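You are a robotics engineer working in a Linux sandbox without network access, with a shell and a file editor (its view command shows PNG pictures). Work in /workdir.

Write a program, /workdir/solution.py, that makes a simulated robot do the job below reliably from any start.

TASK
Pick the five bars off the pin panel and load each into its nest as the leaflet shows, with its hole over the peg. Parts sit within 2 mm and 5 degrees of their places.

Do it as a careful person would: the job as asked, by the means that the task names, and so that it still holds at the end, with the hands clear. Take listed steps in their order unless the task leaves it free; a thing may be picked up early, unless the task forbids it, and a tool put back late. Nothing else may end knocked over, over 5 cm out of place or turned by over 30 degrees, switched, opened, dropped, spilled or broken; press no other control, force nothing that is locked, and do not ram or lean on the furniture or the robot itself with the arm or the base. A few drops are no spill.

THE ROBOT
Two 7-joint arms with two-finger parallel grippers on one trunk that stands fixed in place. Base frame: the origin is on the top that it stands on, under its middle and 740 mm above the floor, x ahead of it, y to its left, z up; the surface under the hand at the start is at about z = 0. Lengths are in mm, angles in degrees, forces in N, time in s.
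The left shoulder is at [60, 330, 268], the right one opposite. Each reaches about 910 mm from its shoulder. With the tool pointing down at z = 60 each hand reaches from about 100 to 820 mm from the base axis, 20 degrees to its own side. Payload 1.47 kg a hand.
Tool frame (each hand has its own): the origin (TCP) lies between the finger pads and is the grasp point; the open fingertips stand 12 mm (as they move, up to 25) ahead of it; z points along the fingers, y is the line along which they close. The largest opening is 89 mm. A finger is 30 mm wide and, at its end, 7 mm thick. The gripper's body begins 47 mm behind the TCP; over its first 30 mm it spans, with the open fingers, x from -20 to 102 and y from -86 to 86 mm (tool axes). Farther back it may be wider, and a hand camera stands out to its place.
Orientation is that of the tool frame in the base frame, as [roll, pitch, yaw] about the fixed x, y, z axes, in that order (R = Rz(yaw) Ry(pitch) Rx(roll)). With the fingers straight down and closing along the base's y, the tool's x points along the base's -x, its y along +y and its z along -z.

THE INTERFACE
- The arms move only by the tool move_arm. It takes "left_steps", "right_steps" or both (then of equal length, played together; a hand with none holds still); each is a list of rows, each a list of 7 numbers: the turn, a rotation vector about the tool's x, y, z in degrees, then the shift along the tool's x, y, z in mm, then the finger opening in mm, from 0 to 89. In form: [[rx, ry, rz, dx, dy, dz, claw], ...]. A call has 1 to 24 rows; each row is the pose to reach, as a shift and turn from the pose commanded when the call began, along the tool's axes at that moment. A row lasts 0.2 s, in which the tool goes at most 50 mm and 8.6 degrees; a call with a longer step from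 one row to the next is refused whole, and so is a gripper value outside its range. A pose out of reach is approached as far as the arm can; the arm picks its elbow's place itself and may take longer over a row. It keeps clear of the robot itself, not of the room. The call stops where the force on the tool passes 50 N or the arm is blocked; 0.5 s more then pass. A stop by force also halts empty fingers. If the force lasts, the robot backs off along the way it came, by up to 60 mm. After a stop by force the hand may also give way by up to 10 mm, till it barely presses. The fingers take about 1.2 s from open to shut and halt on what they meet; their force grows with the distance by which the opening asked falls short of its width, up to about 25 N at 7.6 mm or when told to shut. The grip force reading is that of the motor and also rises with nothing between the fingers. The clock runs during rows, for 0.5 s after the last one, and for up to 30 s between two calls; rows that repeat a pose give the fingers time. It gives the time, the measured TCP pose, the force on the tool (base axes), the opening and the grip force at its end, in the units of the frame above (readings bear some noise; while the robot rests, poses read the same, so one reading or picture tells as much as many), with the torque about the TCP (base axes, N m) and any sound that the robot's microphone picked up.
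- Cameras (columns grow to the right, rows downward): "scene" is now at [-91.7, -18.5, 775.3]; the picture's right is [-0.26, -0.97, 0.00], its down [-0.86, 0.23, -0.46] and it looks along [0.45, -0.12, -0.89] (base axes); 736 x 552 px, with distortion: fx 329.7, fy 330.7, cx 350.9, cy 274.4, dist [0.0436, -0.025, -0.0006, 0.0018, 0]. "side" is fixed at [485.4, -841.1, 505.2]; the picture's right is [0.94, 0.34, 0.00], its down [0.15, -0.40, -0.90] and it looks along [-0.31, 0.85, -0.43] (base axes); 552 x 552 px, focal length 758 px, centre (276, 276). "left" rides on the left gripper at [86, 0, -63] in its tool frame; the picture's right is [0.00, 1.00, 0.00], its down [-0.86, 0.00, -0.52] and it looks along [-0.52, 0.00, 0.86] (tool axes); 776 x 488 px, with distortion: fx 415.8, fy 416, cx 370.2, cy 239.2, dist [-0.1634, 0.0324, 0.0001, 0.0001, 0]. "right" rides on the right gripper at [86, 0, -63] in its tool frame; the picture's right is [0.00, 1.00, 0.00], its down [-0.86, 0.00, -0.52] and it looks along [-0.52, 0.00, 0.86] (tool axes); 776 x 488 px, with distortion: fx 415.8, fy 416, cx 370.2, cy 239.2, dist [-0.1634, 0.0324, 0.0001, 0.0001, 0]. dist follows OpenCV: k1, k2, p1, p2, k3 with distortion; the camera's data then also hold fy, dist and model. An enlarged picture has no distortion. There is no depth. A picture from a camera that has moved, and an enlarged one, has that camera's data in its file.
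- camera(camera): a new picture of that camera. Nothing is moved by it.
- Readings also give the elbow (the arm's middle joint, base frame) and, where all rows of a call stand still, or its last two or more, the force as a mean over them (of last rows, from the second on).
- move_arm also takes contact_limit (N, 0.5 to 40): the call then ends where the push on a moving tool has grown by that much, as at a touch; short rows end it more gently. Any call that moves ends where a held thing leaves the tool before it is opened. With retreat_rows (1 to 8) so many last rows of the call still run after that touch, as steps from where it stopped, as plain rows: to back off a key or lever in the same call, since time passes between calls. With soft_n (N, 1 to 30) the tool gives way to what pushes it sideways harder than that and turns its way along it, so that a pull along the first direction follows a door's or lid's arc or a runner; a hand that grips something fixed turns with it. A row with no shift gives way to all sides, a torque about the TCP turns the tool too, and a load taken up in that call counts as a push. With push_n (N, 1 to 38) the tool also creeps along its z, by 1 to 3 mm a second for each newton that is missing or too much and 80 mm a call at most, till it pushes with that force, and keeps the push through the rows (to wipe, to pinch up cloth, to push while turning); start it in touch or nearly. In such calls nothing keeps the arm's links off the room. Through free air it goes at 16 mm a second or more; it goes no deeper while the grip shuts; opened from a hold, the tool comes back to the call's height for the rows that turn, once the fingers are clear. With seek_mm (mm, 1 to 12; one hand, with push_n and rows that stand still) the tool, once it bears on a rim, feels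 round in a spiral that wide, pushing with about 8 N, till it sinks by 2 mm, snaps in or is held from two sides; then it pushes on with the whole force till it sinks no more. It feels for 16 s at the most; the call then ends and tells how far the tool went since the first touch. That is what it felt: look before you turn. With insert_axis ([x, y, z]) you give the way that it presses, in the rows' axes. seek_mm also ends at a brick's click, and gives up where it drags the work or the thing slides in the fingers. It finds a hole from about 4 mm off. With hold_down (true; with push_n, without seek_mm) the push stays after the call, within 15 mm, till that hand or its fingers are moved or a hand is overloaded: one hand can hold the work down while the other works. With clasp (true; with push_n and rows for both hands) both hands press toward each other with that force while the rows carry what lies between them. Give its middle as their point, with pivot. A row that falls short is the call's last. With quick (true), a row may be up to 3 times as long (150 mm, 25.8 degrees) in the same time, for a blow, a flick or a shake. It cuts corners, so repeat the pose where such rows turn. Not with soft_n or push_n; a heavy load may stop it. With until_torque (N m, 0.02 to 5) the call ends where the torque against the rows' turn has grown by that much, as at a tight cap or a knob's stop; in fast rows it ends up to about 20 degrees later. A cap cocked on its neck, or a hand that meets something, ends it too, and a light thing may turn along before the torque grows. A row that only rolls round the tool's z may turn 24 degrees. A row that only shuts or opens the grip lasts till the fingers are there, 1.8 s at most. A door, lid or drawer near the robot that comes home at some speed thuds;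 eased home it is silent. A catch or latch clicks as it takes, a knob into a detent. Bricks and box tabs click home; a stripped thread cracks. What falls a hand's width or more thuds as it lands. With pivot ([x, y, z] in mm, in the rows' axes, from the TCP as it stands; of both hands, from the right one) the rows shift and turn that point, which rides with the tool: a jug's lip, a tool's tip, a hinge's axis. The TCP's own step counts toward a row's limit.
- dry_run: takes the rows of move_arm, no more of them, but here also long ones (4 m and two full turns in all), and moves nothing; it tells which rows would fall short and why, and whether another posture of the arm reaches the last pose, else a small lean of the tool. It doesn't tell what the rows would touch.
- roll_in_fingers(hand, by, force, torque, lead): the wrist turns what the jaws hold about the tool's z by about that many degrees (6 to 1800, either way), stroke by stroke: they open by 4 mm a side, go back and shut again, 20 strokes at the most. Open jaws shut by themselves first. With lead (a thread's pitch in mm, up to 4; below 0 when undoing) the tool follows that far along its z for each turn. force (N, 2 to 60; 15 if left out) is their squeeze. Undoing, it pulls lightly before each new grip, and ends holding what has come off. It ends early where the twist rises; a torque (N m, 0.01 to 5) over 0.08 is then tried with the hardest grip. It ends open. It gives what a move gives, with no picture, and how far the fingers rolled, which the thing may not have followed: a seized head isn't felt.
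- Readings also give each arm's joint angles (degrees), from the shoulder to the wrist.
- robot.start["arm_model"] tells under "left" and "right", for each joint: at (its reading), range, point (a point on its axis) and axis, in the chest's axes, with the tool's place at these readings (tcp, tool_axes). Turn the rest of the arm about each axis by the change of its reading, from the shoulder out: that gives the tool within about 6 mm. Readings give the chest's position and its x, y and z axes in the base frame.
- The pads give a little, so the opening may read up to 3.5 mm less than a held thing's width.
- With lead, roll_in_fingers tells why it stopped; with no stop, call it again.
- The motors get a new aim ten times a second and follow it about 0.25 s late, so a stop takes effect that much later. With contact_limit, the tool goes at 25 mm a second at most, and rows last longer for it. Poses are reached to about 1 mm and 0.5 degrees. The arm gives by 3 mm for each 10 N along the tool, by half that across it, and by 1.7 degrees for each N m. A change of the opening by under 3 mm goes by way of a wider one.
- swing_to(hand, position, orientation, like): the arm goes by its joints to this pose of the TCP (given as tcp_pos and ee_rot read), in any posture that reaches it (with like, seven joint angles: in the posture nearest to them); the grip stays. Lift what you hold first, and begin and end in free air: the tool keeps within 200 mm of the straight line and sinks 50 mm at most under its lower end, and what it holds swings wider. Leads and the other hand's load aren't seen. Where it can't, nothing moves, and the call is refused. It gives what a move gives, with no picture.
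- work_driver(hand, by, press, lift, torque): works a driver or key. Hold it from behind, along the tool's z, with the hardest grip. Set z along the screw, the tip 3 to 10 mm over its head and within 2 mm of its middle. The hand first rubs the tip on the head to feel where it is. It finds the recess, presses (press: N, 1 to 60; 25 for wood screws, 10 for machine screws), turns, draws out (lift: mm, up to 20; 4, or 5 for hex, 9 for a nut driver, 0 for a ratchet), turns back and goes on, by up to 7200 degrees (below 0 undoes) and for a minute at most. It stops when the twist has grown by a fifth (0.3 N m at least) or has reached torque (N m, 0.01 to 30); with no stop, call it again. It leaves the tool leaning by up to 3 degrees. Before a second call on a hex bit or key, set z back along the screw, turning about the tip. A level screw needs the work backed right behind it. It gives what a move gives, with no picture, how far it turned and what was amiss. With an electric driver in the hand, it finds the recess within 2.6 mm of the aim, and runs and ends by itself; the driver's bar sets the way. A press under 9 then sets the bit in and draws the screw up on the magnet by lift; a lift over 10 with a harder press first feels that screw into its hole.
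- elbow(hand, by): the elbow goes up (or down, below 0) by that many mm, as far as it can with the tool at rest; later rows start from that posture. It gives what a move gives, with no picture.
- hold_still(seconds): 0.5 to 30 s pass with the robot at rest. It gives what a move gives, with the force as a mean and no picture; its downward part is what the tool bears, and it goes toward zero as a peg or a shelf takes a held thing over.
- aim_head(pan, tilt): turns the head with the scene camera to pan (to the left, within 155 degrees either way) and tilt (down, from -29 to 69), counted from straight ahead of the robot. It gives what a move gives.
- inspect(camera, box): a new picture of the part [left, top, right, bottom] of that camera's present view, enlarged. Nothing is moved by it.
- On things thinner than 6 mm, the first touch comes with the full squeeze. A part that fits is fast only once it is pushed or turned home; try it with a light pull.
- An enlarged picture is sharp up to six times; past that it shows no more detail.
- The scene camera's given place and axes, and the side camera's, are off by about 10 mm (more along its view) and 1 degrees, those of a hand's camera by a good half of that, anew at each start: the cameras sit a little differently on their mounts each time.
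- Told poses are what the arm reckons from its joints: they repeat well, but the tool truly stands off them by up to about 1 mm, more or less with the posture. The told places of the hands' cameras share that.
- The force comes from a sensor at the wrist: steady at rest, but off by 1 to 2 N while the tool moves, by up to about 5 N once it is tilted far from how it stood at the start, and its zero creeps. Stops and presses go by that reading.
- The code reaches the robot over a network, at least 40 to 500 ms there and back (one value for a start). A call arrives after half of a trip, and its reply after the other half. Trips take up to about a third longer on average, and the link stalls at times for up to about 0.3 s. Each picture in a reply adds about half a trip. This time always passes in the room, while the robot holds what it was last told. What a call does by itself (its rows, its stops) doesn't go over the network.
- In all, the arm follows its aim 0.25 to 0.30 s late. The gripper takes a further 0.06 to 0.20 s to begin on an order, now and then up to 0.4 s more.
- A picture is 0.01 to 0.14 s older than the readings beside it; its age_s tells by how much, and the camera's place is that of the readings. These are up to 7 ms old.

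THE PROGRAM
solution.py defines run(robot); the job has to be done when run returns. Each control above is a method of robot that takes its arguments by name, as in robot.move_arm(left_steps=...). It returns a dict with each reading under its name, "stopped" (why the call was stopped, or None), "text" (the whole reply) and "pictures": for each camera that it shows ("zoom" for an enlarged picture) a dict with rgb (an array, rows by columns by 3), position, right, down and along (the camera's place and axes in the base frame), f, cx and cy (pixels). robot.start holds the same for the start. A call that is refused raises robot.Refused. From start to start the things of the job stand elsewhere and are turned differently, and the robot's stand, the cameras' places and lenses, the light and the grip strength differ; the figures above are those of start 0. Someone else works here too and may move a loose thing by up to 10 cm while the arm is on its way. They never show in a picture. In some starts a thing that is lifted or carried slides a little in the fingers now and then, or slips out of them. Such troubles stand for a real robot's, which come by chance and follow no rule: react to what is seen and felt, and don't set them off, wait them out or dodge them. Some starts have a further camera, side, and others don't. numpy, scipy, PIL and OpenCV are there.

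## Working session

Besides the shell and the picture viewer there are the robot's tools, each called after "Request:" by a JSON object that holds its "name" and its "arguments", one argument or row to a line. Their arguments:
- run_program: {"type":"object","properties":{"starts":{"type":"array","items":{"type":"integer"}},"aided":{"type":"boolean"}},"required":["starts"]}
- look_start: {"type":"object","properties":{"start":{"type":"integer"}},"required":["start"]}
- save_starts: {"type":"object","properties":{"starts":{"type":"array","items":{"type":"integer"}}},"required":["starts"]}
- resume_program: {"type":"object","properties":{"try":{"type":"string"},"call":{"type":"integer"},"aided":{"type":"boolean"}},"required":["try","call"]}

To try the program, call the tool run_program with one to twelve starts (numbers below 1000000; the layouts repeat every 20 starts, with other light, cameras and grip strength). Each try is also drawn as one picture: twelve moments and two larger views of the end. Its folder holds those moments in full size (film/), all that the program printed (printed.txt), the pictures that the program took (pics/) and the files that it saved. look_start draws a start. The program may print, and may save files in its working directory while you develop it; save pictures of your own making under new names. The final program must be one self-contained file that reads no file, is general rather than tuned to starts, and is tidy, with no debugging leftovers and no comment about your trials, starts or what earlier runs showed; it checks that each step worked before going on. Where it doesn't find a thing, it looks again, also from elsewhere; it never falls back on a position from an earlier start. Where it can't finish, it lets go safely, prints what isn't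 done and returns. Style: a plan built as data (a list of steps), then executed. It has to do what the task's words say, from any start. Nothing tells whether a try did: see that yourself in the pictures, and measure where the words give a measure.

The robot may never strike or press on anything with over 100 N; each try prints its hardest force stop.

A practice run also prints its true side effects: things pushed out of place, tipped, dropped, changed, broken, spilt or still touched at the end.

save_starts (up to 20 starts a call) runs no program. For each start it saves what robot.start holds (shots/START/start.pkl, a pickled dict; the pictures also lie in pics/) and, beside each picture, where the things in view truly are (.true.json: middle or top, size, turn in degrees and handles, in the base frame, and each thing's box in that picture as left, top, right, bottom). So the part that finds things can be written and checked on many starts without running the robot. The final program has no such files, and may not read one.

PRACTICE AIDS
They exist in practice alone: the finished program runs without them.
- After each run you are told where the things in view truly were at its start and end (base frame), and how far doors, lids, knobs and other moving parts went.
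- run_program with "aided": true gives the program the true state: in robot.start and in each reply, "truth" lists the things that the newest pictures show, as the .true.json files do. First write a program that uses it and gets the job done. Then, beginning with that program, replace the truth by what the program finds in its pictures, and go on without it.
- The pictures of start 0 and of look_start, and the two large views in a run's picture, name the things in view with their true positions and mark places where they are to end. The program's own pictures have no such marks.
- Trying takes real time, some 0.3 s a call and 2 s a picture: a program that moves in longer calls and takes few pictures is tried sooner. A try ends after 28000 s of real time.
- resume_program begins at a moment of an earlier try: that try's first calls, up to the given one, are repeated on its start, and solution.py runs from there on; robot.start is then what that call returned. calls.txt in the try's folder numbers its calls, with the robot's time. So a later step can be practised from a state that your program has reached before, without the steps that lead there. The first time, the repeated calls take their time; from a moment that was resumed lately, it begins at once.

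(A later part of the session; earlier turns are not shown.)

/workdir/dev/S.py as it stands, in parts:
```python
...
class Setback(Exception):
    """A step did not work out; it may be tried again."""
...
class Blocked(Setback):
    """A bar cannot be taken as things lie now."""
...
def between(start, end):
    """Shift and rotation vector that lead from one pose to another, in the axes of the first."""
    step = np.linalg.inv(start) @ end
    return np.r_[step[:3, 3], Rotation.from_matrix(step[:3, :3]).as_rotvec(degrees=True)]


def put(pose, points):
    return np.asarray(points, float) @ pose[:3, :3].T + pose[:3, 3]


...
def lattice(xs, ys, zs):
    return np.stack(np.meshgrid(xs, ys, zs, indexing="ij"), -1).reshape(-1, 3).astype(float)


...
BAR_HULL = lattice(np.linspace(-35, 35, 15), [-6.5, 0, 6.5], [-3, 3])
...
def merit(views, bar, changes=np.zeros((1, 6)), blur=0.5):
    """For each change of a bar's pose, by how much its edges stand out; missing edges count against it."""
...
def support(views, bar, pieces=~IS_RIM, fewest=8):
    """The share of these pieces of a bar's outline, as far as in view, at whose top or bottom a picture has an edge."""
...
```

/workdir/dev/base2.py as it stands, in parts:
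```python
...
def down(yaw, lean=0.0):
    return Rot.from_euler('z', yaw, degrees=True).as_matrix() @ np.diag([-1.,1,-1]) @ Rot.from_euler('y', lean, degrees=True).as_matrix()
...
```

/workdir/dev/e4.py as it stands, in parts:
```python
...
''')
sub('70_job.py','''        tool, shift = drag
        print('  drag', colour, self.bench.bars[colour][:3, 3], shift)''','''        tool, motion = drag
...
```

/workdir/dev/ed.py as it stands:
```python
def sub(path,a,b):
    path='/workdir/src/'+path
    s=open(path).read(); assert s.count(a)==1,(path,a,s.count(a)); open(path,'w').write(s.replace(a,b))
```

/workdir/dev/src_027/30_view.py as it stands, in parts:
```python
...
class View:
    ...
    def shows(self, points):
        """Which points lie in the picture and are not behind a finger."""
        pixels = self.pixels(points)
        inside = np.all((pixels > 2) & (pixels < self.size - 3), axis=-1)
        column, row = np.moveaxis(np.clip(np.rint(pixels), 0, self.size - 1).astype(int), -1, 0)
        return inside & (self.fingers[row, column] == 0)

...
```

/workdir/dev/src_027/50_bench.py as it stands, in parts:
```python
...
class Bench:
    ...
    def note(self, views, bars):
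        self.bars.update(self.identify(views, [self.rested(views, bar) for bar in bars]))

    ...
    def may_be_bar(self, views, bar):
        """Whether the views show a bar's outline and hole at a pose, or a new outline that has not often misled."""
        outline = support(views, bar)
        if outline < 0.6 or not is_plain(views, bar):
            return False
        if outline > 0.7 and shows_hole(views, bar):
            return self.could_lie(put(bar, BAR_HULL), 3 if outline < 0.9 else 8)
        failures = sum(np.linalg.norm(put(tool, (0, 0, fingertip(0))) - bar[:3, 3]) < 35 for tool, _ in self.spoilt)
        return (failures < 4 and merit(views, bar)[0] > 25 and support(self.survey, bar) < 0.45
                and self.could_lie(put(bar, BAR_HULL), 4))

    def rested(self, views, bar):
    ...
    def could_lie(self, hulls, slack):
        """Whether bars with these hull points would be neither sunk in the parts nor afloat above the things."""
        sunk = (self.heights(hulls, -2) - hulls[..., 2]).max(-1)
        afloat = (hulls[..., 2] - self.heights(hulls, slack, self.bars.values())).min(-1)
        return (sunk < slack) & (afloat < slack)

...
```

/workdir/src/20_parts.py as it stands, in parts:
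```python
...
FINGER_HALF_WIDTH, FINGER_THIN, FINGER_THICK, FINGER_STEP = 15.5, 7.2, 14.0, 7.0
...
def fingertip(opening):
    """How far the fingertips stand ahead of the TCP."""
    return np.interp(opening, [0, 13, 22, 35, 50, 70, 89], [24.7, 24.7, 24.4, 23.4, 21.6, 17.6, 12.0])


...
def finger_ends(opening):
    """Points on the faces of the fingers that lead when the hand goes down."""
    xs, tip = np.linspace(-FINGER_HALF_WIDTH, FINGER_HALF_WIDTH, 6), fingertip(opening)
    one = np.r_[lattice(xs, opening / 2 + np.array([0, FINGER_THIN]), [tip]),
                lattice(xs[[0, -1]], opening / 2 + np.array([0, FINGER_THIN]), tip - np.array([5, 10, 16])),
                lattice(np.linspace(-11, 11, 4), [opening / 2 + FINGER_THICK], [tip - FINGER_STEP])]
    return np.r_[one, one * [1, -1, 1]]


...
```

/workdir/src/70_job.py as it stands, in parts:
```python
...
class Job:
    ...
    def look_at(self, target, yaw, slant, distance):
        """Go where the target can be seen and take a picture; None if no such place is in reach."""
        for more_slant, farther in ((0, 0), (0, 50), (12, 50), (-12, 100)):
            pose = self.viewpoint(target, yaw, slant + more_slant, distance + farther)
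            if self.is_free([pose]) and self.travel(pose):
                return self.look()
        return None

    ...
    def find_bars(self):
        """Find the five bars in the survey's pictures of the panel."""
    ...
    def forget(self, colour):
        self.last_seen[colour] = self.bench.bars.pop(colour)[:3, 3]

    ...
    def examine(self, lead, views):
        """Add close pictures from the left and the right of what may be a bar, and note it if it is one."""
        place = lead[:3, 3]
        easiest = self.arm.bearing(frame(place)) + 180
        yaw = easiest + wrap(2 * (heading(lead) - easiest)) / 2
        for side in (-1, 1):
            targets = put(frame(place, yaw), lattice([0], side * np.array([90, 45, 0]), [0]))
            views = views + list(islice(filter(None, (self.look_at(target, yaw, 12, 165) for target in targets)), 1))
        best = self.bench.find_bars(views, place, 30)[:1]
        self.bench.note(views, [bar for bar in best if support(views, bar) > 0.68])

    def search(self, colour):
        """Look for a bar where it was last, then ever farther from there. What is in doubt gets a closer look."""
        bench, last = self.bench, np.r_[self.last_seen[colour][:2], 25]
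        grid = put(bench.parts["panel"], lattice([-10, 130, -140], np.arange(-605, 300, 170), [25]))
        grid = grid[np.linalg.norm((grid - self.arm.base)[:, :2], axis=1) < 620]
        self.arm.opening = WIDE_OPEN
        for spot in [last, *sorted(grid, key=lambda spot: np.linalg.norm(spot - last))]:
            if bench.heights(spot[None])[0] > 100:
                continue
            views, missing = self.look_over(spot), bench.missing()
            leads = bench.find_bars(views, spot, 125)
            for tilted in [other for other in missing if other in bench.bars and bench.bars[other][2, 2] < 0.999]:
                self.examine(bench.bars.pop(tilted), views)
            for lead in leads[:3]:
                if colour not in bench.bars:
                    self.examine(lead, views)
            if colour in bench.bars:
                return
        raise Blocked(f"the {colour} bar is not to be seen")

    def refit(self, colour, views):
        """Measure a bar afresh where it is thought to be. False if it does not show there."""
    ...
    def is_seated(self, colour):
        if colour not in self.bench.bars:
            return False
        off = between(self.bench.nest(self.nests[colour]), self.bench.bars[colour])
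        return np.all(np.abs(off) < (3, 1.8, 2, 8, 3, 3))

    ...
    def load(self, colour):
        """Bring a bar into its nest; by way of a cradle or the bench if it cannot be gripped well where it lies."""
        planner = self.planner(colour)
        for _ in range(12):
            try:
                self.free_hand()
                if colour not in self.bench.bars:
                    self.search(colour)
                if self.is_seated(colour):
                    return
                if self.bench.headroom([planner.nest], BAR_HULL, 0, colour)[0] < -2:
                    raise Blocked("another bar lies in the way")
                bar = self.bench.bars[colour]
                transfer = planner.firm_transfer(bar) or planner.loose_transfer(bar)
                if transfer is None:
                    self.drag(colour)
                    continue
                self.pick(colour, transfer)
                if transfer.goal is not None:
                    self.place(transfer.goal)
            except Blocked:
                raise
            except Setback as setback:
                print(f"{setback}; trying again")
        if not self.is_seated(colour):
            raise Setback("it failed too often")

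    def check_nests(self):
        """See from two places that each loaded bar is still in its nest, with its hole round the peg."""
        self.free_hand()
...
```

```bash
cd /workdir/dev; cp -r ../src src_028; cat > e1.py <<'EOF'
from ed import sub
sub('20_parts.py','''    xs, tip = np.linspace(-FINGER_HALF_WIDTH, FINGER_HALF_WIDTH, 6), fingertip(opening)
    one = np.r_[lattice(xs, opening / 2 + np.array([0, FINGER_THIN]), [tip]),
                lattice(xs[[0, -1]], opening / 2 + np.array([0, FINGER_THIN]), tip - np.array([5, 10, 16])),
                lattice(np.linspace(-11, 11, 4), [opening / 2 + FINGER_THICK], [tip - FINGER_STEP])]
''','''    xs, ys = np.linspace(-FINGER_HALF_WIDTH, FINGER_HALF_WIDTH, 8), opening / 2 + np.linspace(0, FINGER_THIN, 3)
    tip, outer = fingertip(opening), opening / 2 + np.linspace(FINGER_THIN, FINGER_THICK, 3)[1:]
    one = np.r_[lattice(xs, ys, [tip]), lattice(xs[[0, -1]], ys, tip - np.array([5, 10, 16])),
                lattice(np.linspace(-11, 11, 6), outer, [tip - FINGER_STEP])]
''')
sub('20_parts.py','''"""Points on the faces of the fingers that lead when the hand goes down."""''','''"""Points on the faces of the fingers that lead when the hand goes down, too close for a pin to pass between."""''')
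EOF
python e1.py; cat lib.py | head -30; (time python t53.py) > t53.out 2>&1 & (time python t45.py) > t45.out 2>&1; wait; cat t53.out t45.out
```

```text
import glob,types,sys,pickle,json,numpy as np,cv2
src=''.join(open(f).read() for f in sorted(glob.glob('/workdir/src/[0-9]*.py')))
open('/workdir/dev/S.py','w').write(src)
import S
from S import *
np.set_printoptions(precision=2,suppress=True,linewidth=170)
def load(path):
    p=json.load(open(path.replace('.png','.json')))
    p['rgb']=cv2.imread(path)[...,::-1].copy(); return p
def xyy(T): return None if T is None else np.round([T[0,3],T[1,3],heading(T)],1).tolist()
0 bla:N blu:N ste:N bra:N red:cN 4s
1 bra:N blu:N ste:N bla:cN red:N 2s
2 red:N bra:cN bla:cN blu:cN ste:cN 3s
3 bla:N blu:cN bra:cN ste:N red:cN 3s
4 bra:N ste:N bla:N blu:cN red:cN 5s
5 bla:N red:N bra:cN blu:cN ste:N 2s
6 blu:N ste:N bla:cN bra:cN red:N 5s
7 ste:N bla:cN blu:cN bra:N red:cN 3s
8 bra:N blu:N bla:cN ste:cN red:cN 3s
9 bra:cN bla:N blu:N ste:N red:N 4s
10 bla:N bra:ccN blu:cN ste:cN red:cN 10s
11 blu:N ste:N bra:cN bla:c(0.9)N red:cN 6s
12 bra:N bla:N blu:N red:N ste:c(0.9)N 5s
13 bra:N bla:N red:N blu:N ste:cN 2s
14 bla:N ste:N bra:cN blu:cN red:cN 5s
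15 bra:N bla:N blu:N ste:N red:cN 3s
16 bra:N bla:N blu:N ste:N red:cN 1s
17 bra:N bla:N blu:N red:N ste:cN 4s
18 red:N bra:cN bla:N blu:cN ste:N 2s
19 bla:N red:N bra:cN blu:cN ste:cN 6s

real	1m22.869s
user	1m25.196s
sys	0m3.322s
0 blue [ 209.4 -183.7   31. ] r0 p0 y-0 | DRAG [20.  0.  0.  0.  0.  0.] 31s
1 black [292.8 -51.9   3. ] r0 p0 y85 | [ 0.   0.  -0.5] 22.0 tilt 6 -> 49 1s
2 black [287.4 -65.8   3. ] r0 p0 y153 | [ 0.   0.  -0.5] 22.0 tilt 6 -> 49 1s
3 steel [ 193.6 -349.5   35. ] r0 p0 y46 | DRAG [ -7.07  -7.07   0.     0.     0.   -20.  ] 24s
4 red [340.  -19.4   3. ] r0 p0 y-172 | [-4.5  0.  -0.5] 18.0 tilt 6 -> 34 1s
5 red [340.  -18.    6.6] r89 p0 y-162 | [ 0.  -5.7 -0. ] 13.0 tilt 1 -> None spot [374.2  -5.6  13.2] r50 p0 y135 tilt 40 22s
6 brass [219.7  91.2  27. ] r0 p0 y-90 | [-16.5   0.    4.2] 20.0 tilt 24 -> None spot [294.3  84.4   5.4] r0 p-4 y-90 tilt 20 12s
7 blue [ 241.5 -401.8    3. ] r0 p0 y23 | [ 4.5  0.  -0.5] 22.0 tilt 6 -> 34 0s
8 blue [ 248.4 -237.7   34. ] r0 p0 y45 | [ 0.  0. -7.] 22.0 tilt 3 -> 49 0s
9 brass [ 311.2 -270.3   26. ] r2 p-36 y-45 | [ 1.5  0.  -2. ] 22.0 tilt 36 -> 49 0s
10 steel [ 123.  -122.7   34. ] r-19 p-4 y-158 | [-3.   0.  -0.5] 22.0 tilt 21 -> 49 0s
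11 red [ 223.7 -212.4   27. ] r0 p0 y-138 | [ 0.   0.  -0.5] 22.0 tilt 6 -> 49 0s
12 red [ 220.3 -197.9   27. ] r0 p0 y-174 | [18.   0.   2.6] 20.0 tilt 18 -> None spot [198.5 -63.6   4.2] r0 p-2 y135 tilt 20 8s
13 black [ 165.5 -164.8   31.6] r9 p-6 y-158 | [-3.  0. -2.] 22.0 tilt 11 -> 49 0s
14 black [ 165.5 -159.1   37.2] r41 p0 y-134 | [ 0.   -1.03 -2.82] 22.5 tilt 21 -> None spot [198.5 -63.6   7.5] r0 p0 y135 tilt 20 9s
15 blue [ 413.9 -398.5   35. ] r0 p0 y-53 | [30.   0.  -2.2] 20.0 tilt 0 -> None spot [ 516.2 -382.     3. ] r0 p0 y-45 tilt 0 11s
16 black [ 226.7 -222.9   30.8] r-14 p-4 y-145 | [-1.5  0.  -0.5] 22.0 tilt 14 -> 49 0s
17 black [ 234.3 -226.8   33.8] r23 p3 y81 | [-3.  0. -2.] 18.0 tilt 23 -> 49 0s
18 steel [ 132.  -142.5   27. ] r0 p0 y135 | [-6.   0.   4.2] 20.0 tilt 24 -> None spot [176.8 -42.5   5.4] r0 p-4 y135 tilt 20 10s
19 red [214.2 -83.6   3. ] r0 p0 y32 | [ 0.  0. -2.] 22.0 tilt 0 -> 49 0s
20 red [208.  -85.6   3. ] r0 p0 y-110 | [ 0.   0.  -1.2] 22.0 tilt 3 -> 49 0s
21 brass [ 195.4 -191.4   27. ] r0 p0 y138 | [18.   0.   4.2] 20.0 tilt 24 -> None spot [134.4  -0.1   5.4] r0 p4 y135 tilt 20 9s
22 brass [204.8  73.6  40. ] r0 p0 y-37 | [ 0.   0.  -4.5] 22.0 tilt 9 -> 49 1s
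23 steel [199.8 -89.6  28.5] r-6 p-3 y-49 | [ 1.5  0.  -2. ] 18.0 tilt 11 -> 49 0s
24 steel [209.2 -44.9  34. ] r0 p0 y2 | [-1.5  0.  -2. ] 22.0 tilt 0 -> 34 4s
25 red [318.6  95.7   3. ] r0 p0 y175 | [ 0.  0. -2.] 22.0 tilt 0 -> 34 0s
26 red [319.9  94.1   3. ] r0 p0 y-3 | [ 0.  0. -2.] 22.0 tilt 0 -> 34 0s
27 blue [298.5  -1.9   3. ] r0 p0 y40 | [-1.5  0.  -2. ] 22.0 tilt 0 -> 34 0s
28 blue [298.9  -3.8   3. ] r0 p0 y-15 | [-1.5  0.  -2. ] 22.0 tilt 0 -> 34 0s
29 black [208.9  23.   34.9] r-86 p-6 y-26 | [-3.   5.7 -0. ] 13.0 tilt 4 -> None spot [294.7  55.1  13.4] r-50 p-5 y90 tilt 40 14s
30 blue [ 204.1 -117.4   27. ] r0 p0 y9 | [ 0.  0. -2.] 22.0 tilt 0 -> 34 0s
31 blue [293.8 -50.1   3. ] r0 p0 y3 | [-1.5  0.  -2. ] 22.0 tilt nan -> 34 0s
32 steel [205.3  29.7  36. ] r1 p3 y169 | [ 0.  0. -7.] 22.0 tilt 12 -> 49 0s
33 steel [ 194.2 -208.5    3. ] r0 p0 y2 | DRAG [45.  0.  0.  0.  0. -0.] 9s
34 black [ 165.3 -194.7    3. ] r0 p0 y1 | DRAG None 2s
35 red [ 212.7 -491.1   55.5] r10 p5 y13 | [-6.   0.  -4.5] 22.0 tilt 15 -> 34 0s
36 red [ 213.3 -505.    35. ] r0 p0 y119 | [-30.   0.  -3.] 20.0 tilt 6 -> None spot [ 234.4 -585.     7.8] r0 p-4 y-0 tilt 10 7s
37 brass [215.7  36.   34. ] r0 p0 y-1 | [-6.   0.  -4.5] 22.0 tilt 6 -> 34 0s
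38 brass [239.4   2.1  27. ] r0 p0 y-44 | [27.   0.  -2.2] 20.0 tilt 0 -> None spot [314.9  14.9   3. ] r0 p0 y-0 tilt 0 9s
39 brass [ 195.5 -120.3   30.6] r89 p-0 y175 | [ 0.  -4.9 -0. ] 13.0 tilt 1 -> None spot [226.    7.   12.6] r50 p0 y45 tilt 40 14s
40 black [153.9 -77.2  31.2] r-3 p-6 y-11 | [ 3.   0.  -0.5] 18.0 tilt 10 -> 49 0s
41 red [ 506.9 -426.9   32.9] r11 p-0 y45 | DRAG [20.   -0.   -0.02 -0.    0.   -0.  ] 46s
42 blue [ 287.3 -403.5    3. ] r0 p0 y28 | [ 0.  0. -2.] 22.0 tilt 0 -> 49 0s
43 blue [ 317.  -255.2    3. ] r0 p0 y-134 | DRAG [45.  0.  0.  0.  0.  0.] 14s

real	4m26.376s
user	6m2.502s
sys	0m14.544s
```

```bash
cd /workdir; ls -d runs/* 2>/dev/null | tail -5; ls; d=$(ls -d */028_start150 2>/dev/null | head -1); echo $d; cat $d/printed.txt | head -60; cat dev/resume.py dev/tail_rec.py dev/drop.py
```

```text
runs/028_start146
runs/028_start150
runs/028_start151
runs/028_start154
runs/028_start157
dev
pics
runs
shots
solution.py
src
start0
runs/028_start150
the steel bar has left the fingers; trying again
the fingers met something beside the steel bar; trying again
the fingers met something beside the steel bar; trying again
the fingers met something beside the steel bar; trying again
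the fingers met something beside the steel bar; trying again
the steel bar is out of reach this way; trying again
the steel bar is out of reach this way; trying again
the steel bar is out of reach this way; trying again
the steel bar is out of reach this way; trying again
the steel bar is out of reach this way; trying again
the steel bar is out of reach this way; trying again
could not load the steel bar into nest 4: it failed too often
the steel bar is out of reach this way; trying again
the steel bar is out of reach this way; trying again
the steel bar is out of reach this way; trying again
the steel bar is out of reach this way; trying again
the steel bar is out of reach this way; trying again
the steel bar is out of reach this way; trying again
the steel bar is out of reach this way; trying again
the steel bar is out of reach this way; trying again
the steel bar is out of reach this way; trying again
the steel bar is out of reach this way; trying again
the steel bar is out of reach this way; trying again
the steel bar is out of reach this way; trying again
could not load the steel bar into nest 4: it failed too often
the steel bar is out of reach this way; trying again
the steel bar is out of reach this way; trying again
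the steel bar is out of reach this way; trying again
the steel bar is out of reach this way; trying again
the steel bar is out of reach this way; trying again
the steel bar is out of reach this way; trying again
the steel bar is out of reach this way; trying again
the steel bar is out of reach this way; trying again
the steel bar is out of reach this way; trying again
the steel bar is out of reach this way; trying again
the steel bar is out of reach this way; trying again
the steel bar is out of reach this way; trying again
could not load the steel bar into nest 4: it failed too often
the steel bar is out of reach this way; trying again
dev: too many calls


# ---- dev: go on from a moment of an earlier try
import pickle as _p2
def run(robot):
    log = _p2.load(open(f'/workdir/runs/{RUN}/log.pkl', 'rb'))
    unpack = lambda p: {**p, 'rgb': cv2.imdecode(p['rgb'], 1)}
    robot.start = {**log[0][2], **{k: v for k, v in robot.start.items() if k != 'pictures'}}
    job = Job(robot); b = job.bench
    k1 = next(k for k, (n, kw, o) in enumerate(log) if not isinstance(o, str) and o.get('bench', {}).get('bars'))
    o = log[k1][2]['bench']; b.parts = dict(o['parts']); b.mount_error = o['mount']; b.head_pan = heading(b.parts['panel'])
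    for n, kw, o in log[:k1]:
        if isinstance(o, str): continue
        if 'right_tcp_pos' in o and n != 'dry_run': last = o
        if n == 'camera' and kw['camera'] == 'right':
            v = View(unpack(list(o['pictures'].values())[0]), last['right_finger_gap']); v.tool = v.told @ np.linalg.inv(CAMERA); v.tool[:3, 3] = last['right_tcp_pos']
            v.pose = v.tool @ b.mount; v.mask_fingers(b.mount); b.tie(v); b.survey.append(v)
    grey = put(b.parts['panel'], PANEL.light)
    vs = [v for v in b.survey if v.pose[2, 3] < 360 and v.shows(put(b.parts['panel'], [[0, 0, 30]]))[0]]
    b.white = np.median(np.concatenate([v.colours(grey)[v.shows(grey)] for v in vs]), axis=0)
    b.bars = dict(log[CALL][2]['bench']['bars']); job.nests = dict(brass=0, black=1, blue=2, steel=3, red=4)
    job.last_seen = {c: job.arm.pose[:3, 3] for c in LOOKS}; job.last_seen.update({c: np.array(p, float) for c, p in SEEN.items()})
    job.arm.opening = 0
    for c in COLOURS: carry_out(job, [Step('load ' + c, Job.load, (c,), False)])
    carry_out(job, CLOSING); print('unloaded', job.unloaded())


import pickle as _pk
_print = print; _dbg = open('debug.txt', 'w')
def print(*a):
    _print(len(_R.log) if '_R' in globals() else 0, *a, file=_dbg, flush=True)
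    if not str(a[0]).startswith('  '): _print(*a)
_JOBS = []; MAX_CALLS = globals().get('MAX_CALLS', 1000)
_init = Job.__init__
def _new(self, robot): _JOBS.append(self); _init(self, robot)
Job.__init__ = _new
class _Rec:
    def __init__(s, r): s._r = r; s.start = r.start; s.Refused = r.Refused; s.log = [('start', {}, s._pack(r.start))]; s.nd = 0
    def _pack(s, o):
        o = dict(o)
        o['pictures'] = {k: {**p, 'rgb': cv2.imencode('.png', p['rgb'])[1]} for k, p in o.get('pictures', {}).items()}
        if _JOBS and hasattr(_JOBS[0], 'bench'):
            b = _JOBS[0].bench; o['bench'] = dict(parts=dict(b.parts), bars=dict(b.bars), mount=b.mount_error.copy(), held=getattr(_JOBS[0], 'held', None), in_hand=getattr(_JOBS[0], 'in_hand', None))
        return o
    def __getattr__(s, n):
        def f(**kw):
            if len(s.log) > MAX_CALLS: raise SystemExit('dev: too many calls')
            try: o = getattr(s._r, n)(**kw)
            except s.Refused as e:
                s.log.append((n, kw, str(e))); print('   [refused]', n, str(e)[:150]); raise
            s.log.append((n, kw, s._pack(o)))
            if n == 'dry_run' and 'every row' not in o['text']:
                s.nd += 1
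                if s.nd < 3: print('   [dry %d]' % (len(s.log) - 1), o['text'][o['text'].find('('):][:110].replace('(1 is at the shoulder)',''))
            elif n != 'dry_run': s.nd = 0
            if o.get('stopped') and 'as much as was asked' not in o['stopped']: print('   [stop %d]' % (len(s.log) - 1), o['stopped'][:200])
            return o
        return f
def _d(T): return None if T is None else (T[:3, 3].round(1).tolist(), Rotation.from_matrix(T[:3, :3]).as_euler('xyz', degrees=True).round().tolist())
def _wrap(name, before=None, after=None):
    f = getattr(Job, name)
    def g(j, *a, **k):
        if before: print('  ', name, *before(j, *a))
        r = f(j, *a, **k)
        if after: print('   ', name, *after(j, r, *a))
        return r
    setattr(Job, name, g)
_wrap('pick', lambda j, c, t: (c, _d(j.bench.bars[c]), 'tip', put(t.grasp, [0, 0, 24.7]), 'lean', round(np.degrees(np.arcsin(t.grasp[0, 2]))), t.opening, 'to', _d(t.goal)), lambda j, r, c, t: (between(np.linalg.inv(t.grasp), j.gripped), j.arm.gap))
_wrap('refit', None, lambda j, r, c, v: (c, r, _d(j.bench.bars[c]), round(support(v, j.bench.bars[c], IS_SIDE), 2), round(support(v, j.bench.bars[c], ~IS_SIDE, 2), 2)))
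_wrap('look_in_hand', None, lambda j, r: (between(j.gripped, j.in_hand), len(r.sightings)))
_wrap('lower', None, lambda j, r, g, by, lim: (round(r, 1), 'of', by))
_wrap('examine', lambda j, l, v: (_d(l),), lambda j, r, l, v: (j.bench.missing(),))
_wrap('look_over', lambda j, s: (s,))
_wrap('search', None, lambda j, r, c: (c, _d(j.bench.bars[c])))
_wrap('set_aside', None, lambda j, r: (_d(j.arm.aim),))
_wrap('drag', lambda j, c: (c, _d(j.bench.bars[c])))
_run = run
def run(robot):
    global _R
    _R = r = _Rec(robot)
    np.set_printoptions(precision=2, suppress=True, linewidth=170)
    try: _run(r)
    except SystemExit as e: print(e)
    finally:
        r.log.append(('end', {}, r._pack({})))
        _pk.dump(r.log, open('log.pkl', 'wb'))


# ---- dev: deliberate drops
DROPS_PER_BAR = 1
class _Dropper:
    def __init__(s, r):
        s._r = r; s.start = r.start; s.Refused = r.Refused; s.left = None; s.count = {}
        s.rng = np.random.default_rng(int(abs(r.start['right_tcp_pos'][0] * 1000 + r.start['pictures']['scene']['rgb'].sum())))
    def __getattr__(s, n): return getattr(s._r, n)
    def move_arm(s, **kw):
        job = _JOBS[0]; c = job.held
        if not c or 'right_steps' not in kw: s.left = None; return s._r.move_arm(**kw)
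        if s.left is None: s.left = int(s.rng.uniform(3, 62)) if s.count.get(c, 0) < DROPS_PER_BAR else 10 ** 6
        rows = kw['right_steps']
        if s.left >= len(rows) or 'contact_limit' in kw: s.left = max(0, s.left - len(rows)); return s._r.move_arm(**kw)
        k = s.left; s.left = None; s.count[c] = s.count.get(c, 0) + 1
        s._r.move_arm(right_steps=rows[:k] + [r[:6] + [19] for r in rows[k:k + 3]])
        o = dict(s._r.move_arm(right_steps=[[0] * 7]))
        print('DROP', c, o['right_tcp_pos']); o['stopped'] = 'dropped on purpose'
        return o
_run0 = run
def run(robot): _run0(_Dropper(robot))
```

```bash
cd /workdir; sed -n '1,400p' runs/028_start150/debug.txt | awk '$1>=225' | head -90; grep -c refused runs/028_start150/debug.txt
```

```text
226     refit steel True ([198.5, 95.4, 34.0], [-0.0, -0.0, -180.0]) 1.0 1.0
229     refit steel True ([198.6, 95.3, 34.0], [-0.0, -0.0, -180.0]) 1.0 1.0
231     lower 14.6 of 15.0
234 the steel bar has left the fingers; trying again
234    look_over [195.6  95.3  25. ]
242    examine ([184.6, 76.9, 30.2], [-90.0, 0.0, -147.0])
250     examine []
250     search steel ([184.3, 76.6, 30.1], [-90.0, 0.0, -147.0])
250    pick steel ([184.3, 76.6, 30.1], [-90.0, 0.0, -147.0]) tip [-6.  -2.3  0. ] lean -6 13.0 to None
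256     refit steel True ([184.5, 76.7, 30.1], [-90.0, 0.0, -147.0]) 0.75 1.0
261     refit steel True ([183.9, 76.3, 30.1], [-90.0, 0.0, -147.0]) 0.96 1.0
265     lower 9.2 of 15.0
265 the fingers met something beside the steel bar; trying again
266    look_over [183.87  76.32  25.  ]
274    examine ([184.3, 76.4, 29.5], [-89.0, 1.0, -147.0])
282     examine []
282     search steel ([184.3, 76.7, 30.1], [-90.0, 0.0, -147.0])
282    pick steel ([184.3, 76.7, 30.1], [-90.0, 0.0, -147.0]) tip [-6.  -2.3  0. ] lean -6 13.0 to None
289     refit steel True ([184.4, 76.6, 30.1], [-90.0, 0.0, -147.0]) 0.75 1.0
294     refit steel True ([185.4, 77.3, 30.2], [-90.0, 0.0, -147.0]) 1.0 1.0
299     lower 9.0 of 15.0
299 the fingers met something beside the steel bar; trying again
300    look_over [185.4   77.25  25.  ]
308    examine ([184.5, 76.6, 29.4], [-89.0, 1.0, -147.0])
315     examine []
315     search steel ([184.3, 76.7, 30.1], [-90.0, 0.0, -147.0])
315    pick steel ([184.3, 76.7, 30.1], [-90.0, 0.0, -147.0]) tip [-6.  -1.5  0. ] lean 6 13.0 to None
319     refit steel True ([184.8, 76.9, 30.1], [-90.0, 0.0, -147.0]) 0.72 1.0
324     refit steel True ([184.6, 76.8, 30.1], [-90.0, 0.0, -147.0]) 1.0 1.0
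328     lower 9.9 of 15.0
328 the fingers met something beside the steel bar; trying again
329    look_over [184.57  76.84  25.  ]
336    examine ([167.7, 62.7, 27.9], [-63.0, -5.0, 33.0])
343     examine []
343     search steel ([184.3, 76.7, 30.2], [90.0, 0.0, -147.0])
343    pick steel ([184.3, 76.7, 30.2], [90.0, 0.0, -147.0]) tip [-6.   1.5 -0. ] lean 6 13.0 to None
349     refit steel True ([184.8, 77.0, 30.2], [90.0, 0.0, -147.0]) 0.75 1.0
352     refit steel True ([185.4, 77.3, 30.2], [90.0, 0.0, -147.0]) 1.0 1.0
354     lower 10.1 of 15.0
354 the fingers met something beside the steel bar; trying again
355    look_over [185.39  77.33  25.  ]
363    examine ([173.6, -13.2, 53.6], [83.0, 52.0, 89.0])
371     examine ['steel']
371    look_over [194.78  50.21  24.98]
377    look_over [64.78 49.95 24.98]
378    [dry 377] (row 9: the arm would meet the other arm; short by 25.0 mm and 3.0 degrees; no clear posture reaches the last 
379    [dry 378] (row 9: the arm would meet the other arm; short by 25.0 mm and 3.0 degrees; no clear posture reaches the last 
383    [dry 382] (row 4: the arm would meet the other arm; short by 14.0 mm and 0.0 degrees; no clear posture reaches the last 
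384    [dry 383] (row 4: the arm would meet the other arm; short by 14.0 mm and 0.0 degrees; no clear posture reaches the last 
388    look_over [194.44 220.21  24.98]
389    [dry 388] (row 7: the arm would meet the other arm; short by 22.0 mm and 2.0 degrees; no clear posture reaches the last 
390    [dry 389] (row 7: the arm would meet the other arm; short by 22.0 mm and 2.0 degrees; no clear posture reaches the last 
394    [dry 393] (row 6: the arm would meet the other arm; short by 25.0 mm and 0.0 degrees; no clear posture reaches the last 
395    [dry 394] (row 6: the arm would meet the other arm; short by 25.0 mm and 0.0 degrees; no clear posture reaches the last 
402    [dry 401] (row 4: the arm would meet the other arm; short by 11.0 mm and 0.0 degrees; no clear posture reaches the last 
403    [dry 402] (row 4: the arm would meet the other arm; short by 11.0 mm and 0.0 degrees; no clear posture reaches the last 
409    [refused] swing_to it found no way there; nothing moved
415    examine ([69.0, 274.3, 22.6], [-63.0, 24.0, -178.0])
416    [dry 415] (row 17: the arm would meet the other arm; short by 27.0 mm and 0.0 degrees; no clear posture reaches the last
417    [dry 416] (row 4: the arm would meet the other arm; short by 10.0 mm and 3.0 degrees; no clear posture reaches the last 
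421    [dry 420] (row 6: the arm would meet the other arm; short by 9.0 mm and 0.0 degrees; no clear posture reaches the last p
423    [refused] swing_to it found no way there; nothing moved
425    [dry 424] (row 8: the arm would meet the other arm; short by 10.0 mm and 0.0 degrees; no clear posture reaches the last 
427    [dry 426] (row 8: the arm would meet the other arm; short by 20.0 mm and 0.0 degrees; no clear posture reaches the last 
429    [dry 428] (row 11: the arm would meet the other arm; short by 25.0 mm and 0.0 degrees; no clear posture reaches the last
431    [refused] swing_to it found no way there; nothing moved
433    [dry 432] (row 8: the arm would meet the other arm; short by 17.0 mm and 1.0 degrees; no clear posture reaches the last 
435    [dry 434] (row 8: the arm would meet the other arm; short by 10.0 mm and 0.0 degrees; no clear posture reaches the last 
437    [dry 436] (row 10: the arm is stretched; short by 8.0 mm and 0.0 degrees; no clear posture reaches the last pose from he
439    [refused] swing_to it found no way there; nothing moved
441    [dry 440] (row 7: the arm would meet the other arm; short by 3.0 mm and 0.0 degrees; no clear posture reaches the last p
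443    [dry 442] (row 7: the arm would meet the other arm; short by 3.0 mm and 0.0 degrees; no clear posture reaches the last p
445    [dry 444] (row 10: the arm would meet the other arm; short by 18.0 mm and 1.0 degrees; no clear posture reaches the last
447    [refused] swing_to it found no way there; nothing moved
449    [dry 448] (row 8: the arm would meet the other arm; short by 10.0 mm and 0.0 degrees; no clear posture reaches the last 
451    [dry 450] (row 8: the arm would meet the other arm; short by 23.0 mm and 0.0 degrees; no clear posture reaches the last 
453    [dry 452] (row 10: the arm would meet the other arm; short by 26.0 mm and 0.0 degrees; no clear posture reaches the last
455    [refused] swing_to it found no way there; nothing moved
457    [dry 456] (row 8: the arm would meet the other arm; short by 24.0 mm and 0.0 degrees; no clear posture reaches the last 
459    [dry 458] (row 8: the arm would meet the other arm; short by 19.0 mm and 0.0 degrees; no clear posture reaches the last 
461    [dry 460] (row 10: the arm would meet the other arm; short by 12.0 mm and 0.0 degrees; no clear posture reaches the last
463    [refused] swing_to it found no way there; nothing moved
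465    [dry 464] (row 8: the arm would meet the other arm; short by 11.0 mm and 0.0 degrees; no clear posture reaches the last 
467    [dry 466] (row 8: the arm would meet the other arm; short by 5.0 mm and 0.0 degrees; no clear posture reaches the last p
469    [dry 468] (row 11: the arm would meet the other arm; short by 23.0 mm and 1.0 degrees; no clear posture reaches the last
471    [refused] swing_to it found no way there; nothing moved
473    [dry 472] (row 8: the arm would meet the other arm; short by 27.0 mm and 1.0 degrees; no clear posture reaches the last 
475    [dry 474] (row 8: the arm would meet the other arm; short by 27.0 mm and 1.0 degrees; no clear posture reaches the last 
477    [dry 476] (row 10: the arm would meet the other arm; short by 25.0 mm and 1.0 degrees; no clear posture reaches the last
479    [refused] swing_to it found no way there; nothing moved
47
```

```bash
cd /workdir/dev; cat > e2.py <<'EOF'
from ed import sub
sub('50_bench.py','''        return (failures < 4 and merit(views, bar)[0] > 25 and support(self.survey, bar) < 0.45
                and self.could_lie(put(bar, BAR_HULL), 4))
''','''        was_bare = any(view.shows(bar[None, :3, 3])[0] for view in self.survey) and support(self.survey, bar) < 0.45
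        return was_bare and failures < 8 and merit(views, bar)[0] > 25 and self.could_lie(put(bar, BAR_HULL), 4)
''')
sub('70_job.py','''        place = lead[:3, 3]
        easiest =''','''        place, close = lead[:3, 3], []
        easiest =''')
sub('70_job.py','''            views = views + list(islice(filter(None, (self.look_at(target, yaw, 12, 165) for target in targets)), 1))
        best = self.bench.find_bars(views, place, 30)[:1]
        self.bench.note(views, [bar for bar in best if support(views, bar) > 0.68])
''','''            close += islice(filter(None, (self.look_at(target, yaw, 12, 165) for target in targets)), 1)
        views = views + close
        best = self.bench.find_bars(views, place, 30)[:1]
        self.bench.note(views, [bar for bar in best if close and support(views, bar) > 0.68])
''')
sub('70_job.py','''                return
        raise Blocked(f"the {colour} bar is not to be seen")
''','''                return
        bench.spoilt.clear()
        raise Blocked(f"the {colour} bar is not to be seen")
''')
sub('70_job.py','''        if not self.is_seated(colour):
            raise Setback("it failed too often")
''','''        if not self.is_seated(colour):
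            if colour in self.bench.bars:
                self.forget(colour)
            raise Setback("it failed too often")
''')
EOF
python e2.py; cat ../src/30_view.py | sed -n 1,110p; sh mkres.sh 028_start150 234 "['steel']" "{}" 200; sed -n 228,238p ../runs/028_start150/calls.txt | cut -c1-150
```

```text
# ---------------------------------------------------------------- pictures

class View:
    """A picture with its camera: told is the pose that the robot gives, pose the best estimate."""

    def __init__(self, picture, opening=None):
        self.rgb = picture["rgb"].astype(np.float32)
        self.focal = np.array([picture["f"], picture.get("fy", picture["f"])], float)
        self.centre = np.array([picture["cx"], picture["cy"]], float) - 0.5
        self.dist = np.array(picture.get("dist", np.zeros(5)), float)
        self.size = np.array(self.rgb.shape[1::-1])
        self.told = frame(picture["position"])
        axes = np.array([picture["right"], picture["down"], picture["along"]], float).T
        self.told[:3, :3] = Rotation.from_matrix(axes).as_matrix()
        self.pose = self.told
        self.fingers = np.zeros(self.rgb.shape[:2], np.uint8)
        self.tool, self.slack, self.sightings = None, np.zeros(6), []
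        self.heights, self.opening = None, opening

    def mask_fingers(self, mount):
        self.fingers[:] = 0
        for corners in finger_boxes(self.opening - 2):
            cv2.fillConvexPoly(self.fingers, cv2.convexHull(np.rint(self.pixels(corners, mount)).astype(np.int32)), 1)

    def pixels(self, points, pose=None):
        p = local(self.pose if pose is None else pose, points)
        depth = np.maximum(p[..., 2], 1.0)
        x, y = np.clip(p[..., 0] / depth, -1.3, 1.3), np.clip(p[..., 1] / depth, -1.1, 1.1)
        k1, k2, p1, p2, k3 = self.dist
        r2 = x * x + y * y
        gain = 1 + r2 * (k1 + r2 * (k2 + r2 * k3))
        bent = np.stack([x * gain + 2 * p1 * x * y + p2 * (r2 + 2 * x * x),
                         y * gain + 2 * p2 * x * y + p1 * (r2 + 2 * y * y)], -1)
        return bent * self.focal + self.centre

    def at_height(self, pixels, z):
        """The points at height z that these pixels show."""
        flat = (np.asarray(pixels, float) - self.centre) / self.focal
        flat = cv2.undistortPoints(flat.reshape(-1, 1, 2), np.eye(3), self.dist).reshape(-1, 2)
        rays = np.c_[flat, np.ones(len(flat))] @ self.pose[:3, :3].T
        return self.pose[:3, 3] + rays * ((z - self.pose[2, 3]) / np.minimum(rays[:, 2:], -1e-3))

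    def shows(self, points):
        """Which points lie in the picture and are not behind a finger."""
        pixels = self.pixels(points)
        inside = np.all((pixels > 2) & (pixels < self.size - 3), axis=-1)
        column, row = np.moveaxis(np.clip(np.rint(pixels), 0, self.size - 1).astype(int), -1, 0)
        return inside & (self.fingers[row, column] == 0)

    def sees(self, points):
        """Which points show and are not behind a part either, as far as the parts' heights are known."""
        seen = self.shows(points)
        if self.heights:
            ray = self.pose[:3, 3] - points
            way = points + np.multiply.outer([2, 4, 7, 10, 14, 19, 25, 33], ray / np.maximum(ray[..., 2:], 1))
            seen &= np.all(way[..., 2] > self.heights(way, -0.7), axis=0)
        return seen

    def colours(self, points):
        """The colours at a list or a grid of points."""
        pixels = self.pixels(points).astype(np.float32)
        grid = pixels if pixels.ndim == 3 else pixels[None]
        found = cv2.remap(self.rgb, grid, None, cv2.INTER_LINEAR, borderMode=cv2.BORDER_REPLICATE)
        return found if pixels.ndim == 3 else found[0]

    def gradients(self, pixels, blur):
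        """How the colours change to the right and downward at a grid of pixels, across a blur of so many pixels."""
        return [cv2.remap(image, pixels.astype(np.float32), None, cv2.INTER_CUBIC) * np.float32(1 / 128)
                for image in gradient_images(self, max(0.8, round(blur * 2.5) / 2.5))]

    def from_tool(self, mount):
        """The same picture with the tool's frame as its world."""
        view = copy(self)
        view.pose, view.heights = mount, None
        return view

    def scale(self, point):
        """Pixels for each mm at a point."""
        return self.focal[0] / max(np.linalg.norm(point - self.pose[:3, 3]), 1.0)


@lru_cache(maxsize=20)
def gradient_images(view, blur):
    """A picture's gradients, in 128ths. Only the latest ones are kept, as they take much memory."""
    image = cv2.GaussianBlur(view.rgb, (0, 0), blur) * float(np.hypot(blur, 0.7) / 1.2)
    return [np.rint(cv2.Sobel(image, -1, *order, scale=16)).astype(np.int16) for order in ((1, 0), (0, 1))]


def plane(pose, half_x, half_y, step):
    """A grid of points in a pose's xy plane: rows along y, columns along x."""
    xs, ys = (np.arange(-round(h / step), round(h / step) + 1) * step for h in (half_x, half_y))
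    return put(pose, np.stack(np.broadcast_arrays(xs[None], ys[:, None], 0.0), -1))


def redness(rgb):
    return (rgb[..., 0] - (rgb[..., 1] + rgb[..., 2]) / 2) / (rgb[..., 0] + 20)


def red_spots(view):
    """Pixels of the roundish red spots in a picture."""
    red = redness(cv2.GaussianBlur(view.rgb, (0, 0), 1.0))
    mask = cv2.morphologyEx((red > np.median(red) + 0.19).astype(np.uint8), cv2.MORPH_CLOSE, np.ones((3, 3)))
    spots = []
    for outline in cv2.findContours(mask, cv2.RETR_EXTERNAL, cv2.CHAIN_APPROX_NONE)[0]:
        middle, sides, _ = cv2.minAreaRect(outline)
        if 2 <= min(sides) and max(sides) < min(3 * min(sides), 110):
            spots.append(middle)
    return np.array(spots).reshape(-1, 2)


228 368.1 s camera
229 370.2 s move_arm
230 374.0 s move_arm
231 375.6 s move_arm
232 377.7 s move_arm
233 379.3 s move_arm
234 380.4 s elbow
235 380.7 s dry_run
236 384.7 s move_arm
237 384.9 s camera
238 386.2 s elbow
```

Request:
{"name": "resume_program", "arguments": {
  "try": "028_start150",
  "call": 233
}}

```text
start 150: the program ran to its end; ended at 661 s after 131 calls; force stops 0; side effects: none; picture: runs/029_start150/film.png
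truly, at the start (base frame, mm): drilled brass bar middle [203.0, 0.0, 27.0], turned 86.0 degrees; drilled black bar middle [205.0, 95.0, 34.0], turned -90.0 degrees; drilled blue bar middle [198.0, -120.0, 27.0], turned -82.0 degrees; drilled steel bar middle [192.0, 55.0, 27.0], turned 85.0 degrees; drilled red bar middle [190.0, -50.0, 27.0], turned 92.0 degrees; leaflet middle [411.0, -251.0, 133.0], turned -103.0 degrees
truly, at the end (base frame, mm): drilled brass bar middle [203.0, 0.0, 27.0], turned 86.0 degrees; drilled black bar middle [208.0, -315.0, 49.0], turned -90.0 degrees; drilled blue bar middle [207.0, -375.0, 49.0], turned -90.0 degrees; drilled steel bar middle [103.0, 133.0, 7.0], turned 28.0 degrees; drilled red bar middle [208.0, -495.0, 49.0], turned -90.0 degrees
the steel bar does not lie as it seemed; trying again
the steel bar does not lie as it seemed; trying again
the steel bar does not lie as it seemed; trying again
the steel bar does not lie as it seemed; trying again
the arm fell short; trying again
the arm fell short; trying again
the arm fell short; trying again
the arm fell short; trying again
the arm fell short; trying again
the arm fell short; trying again
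could not load steel: it failed too often
could not take the hand clear: the arm fell short
unloaded ['steel', 'brass']
```

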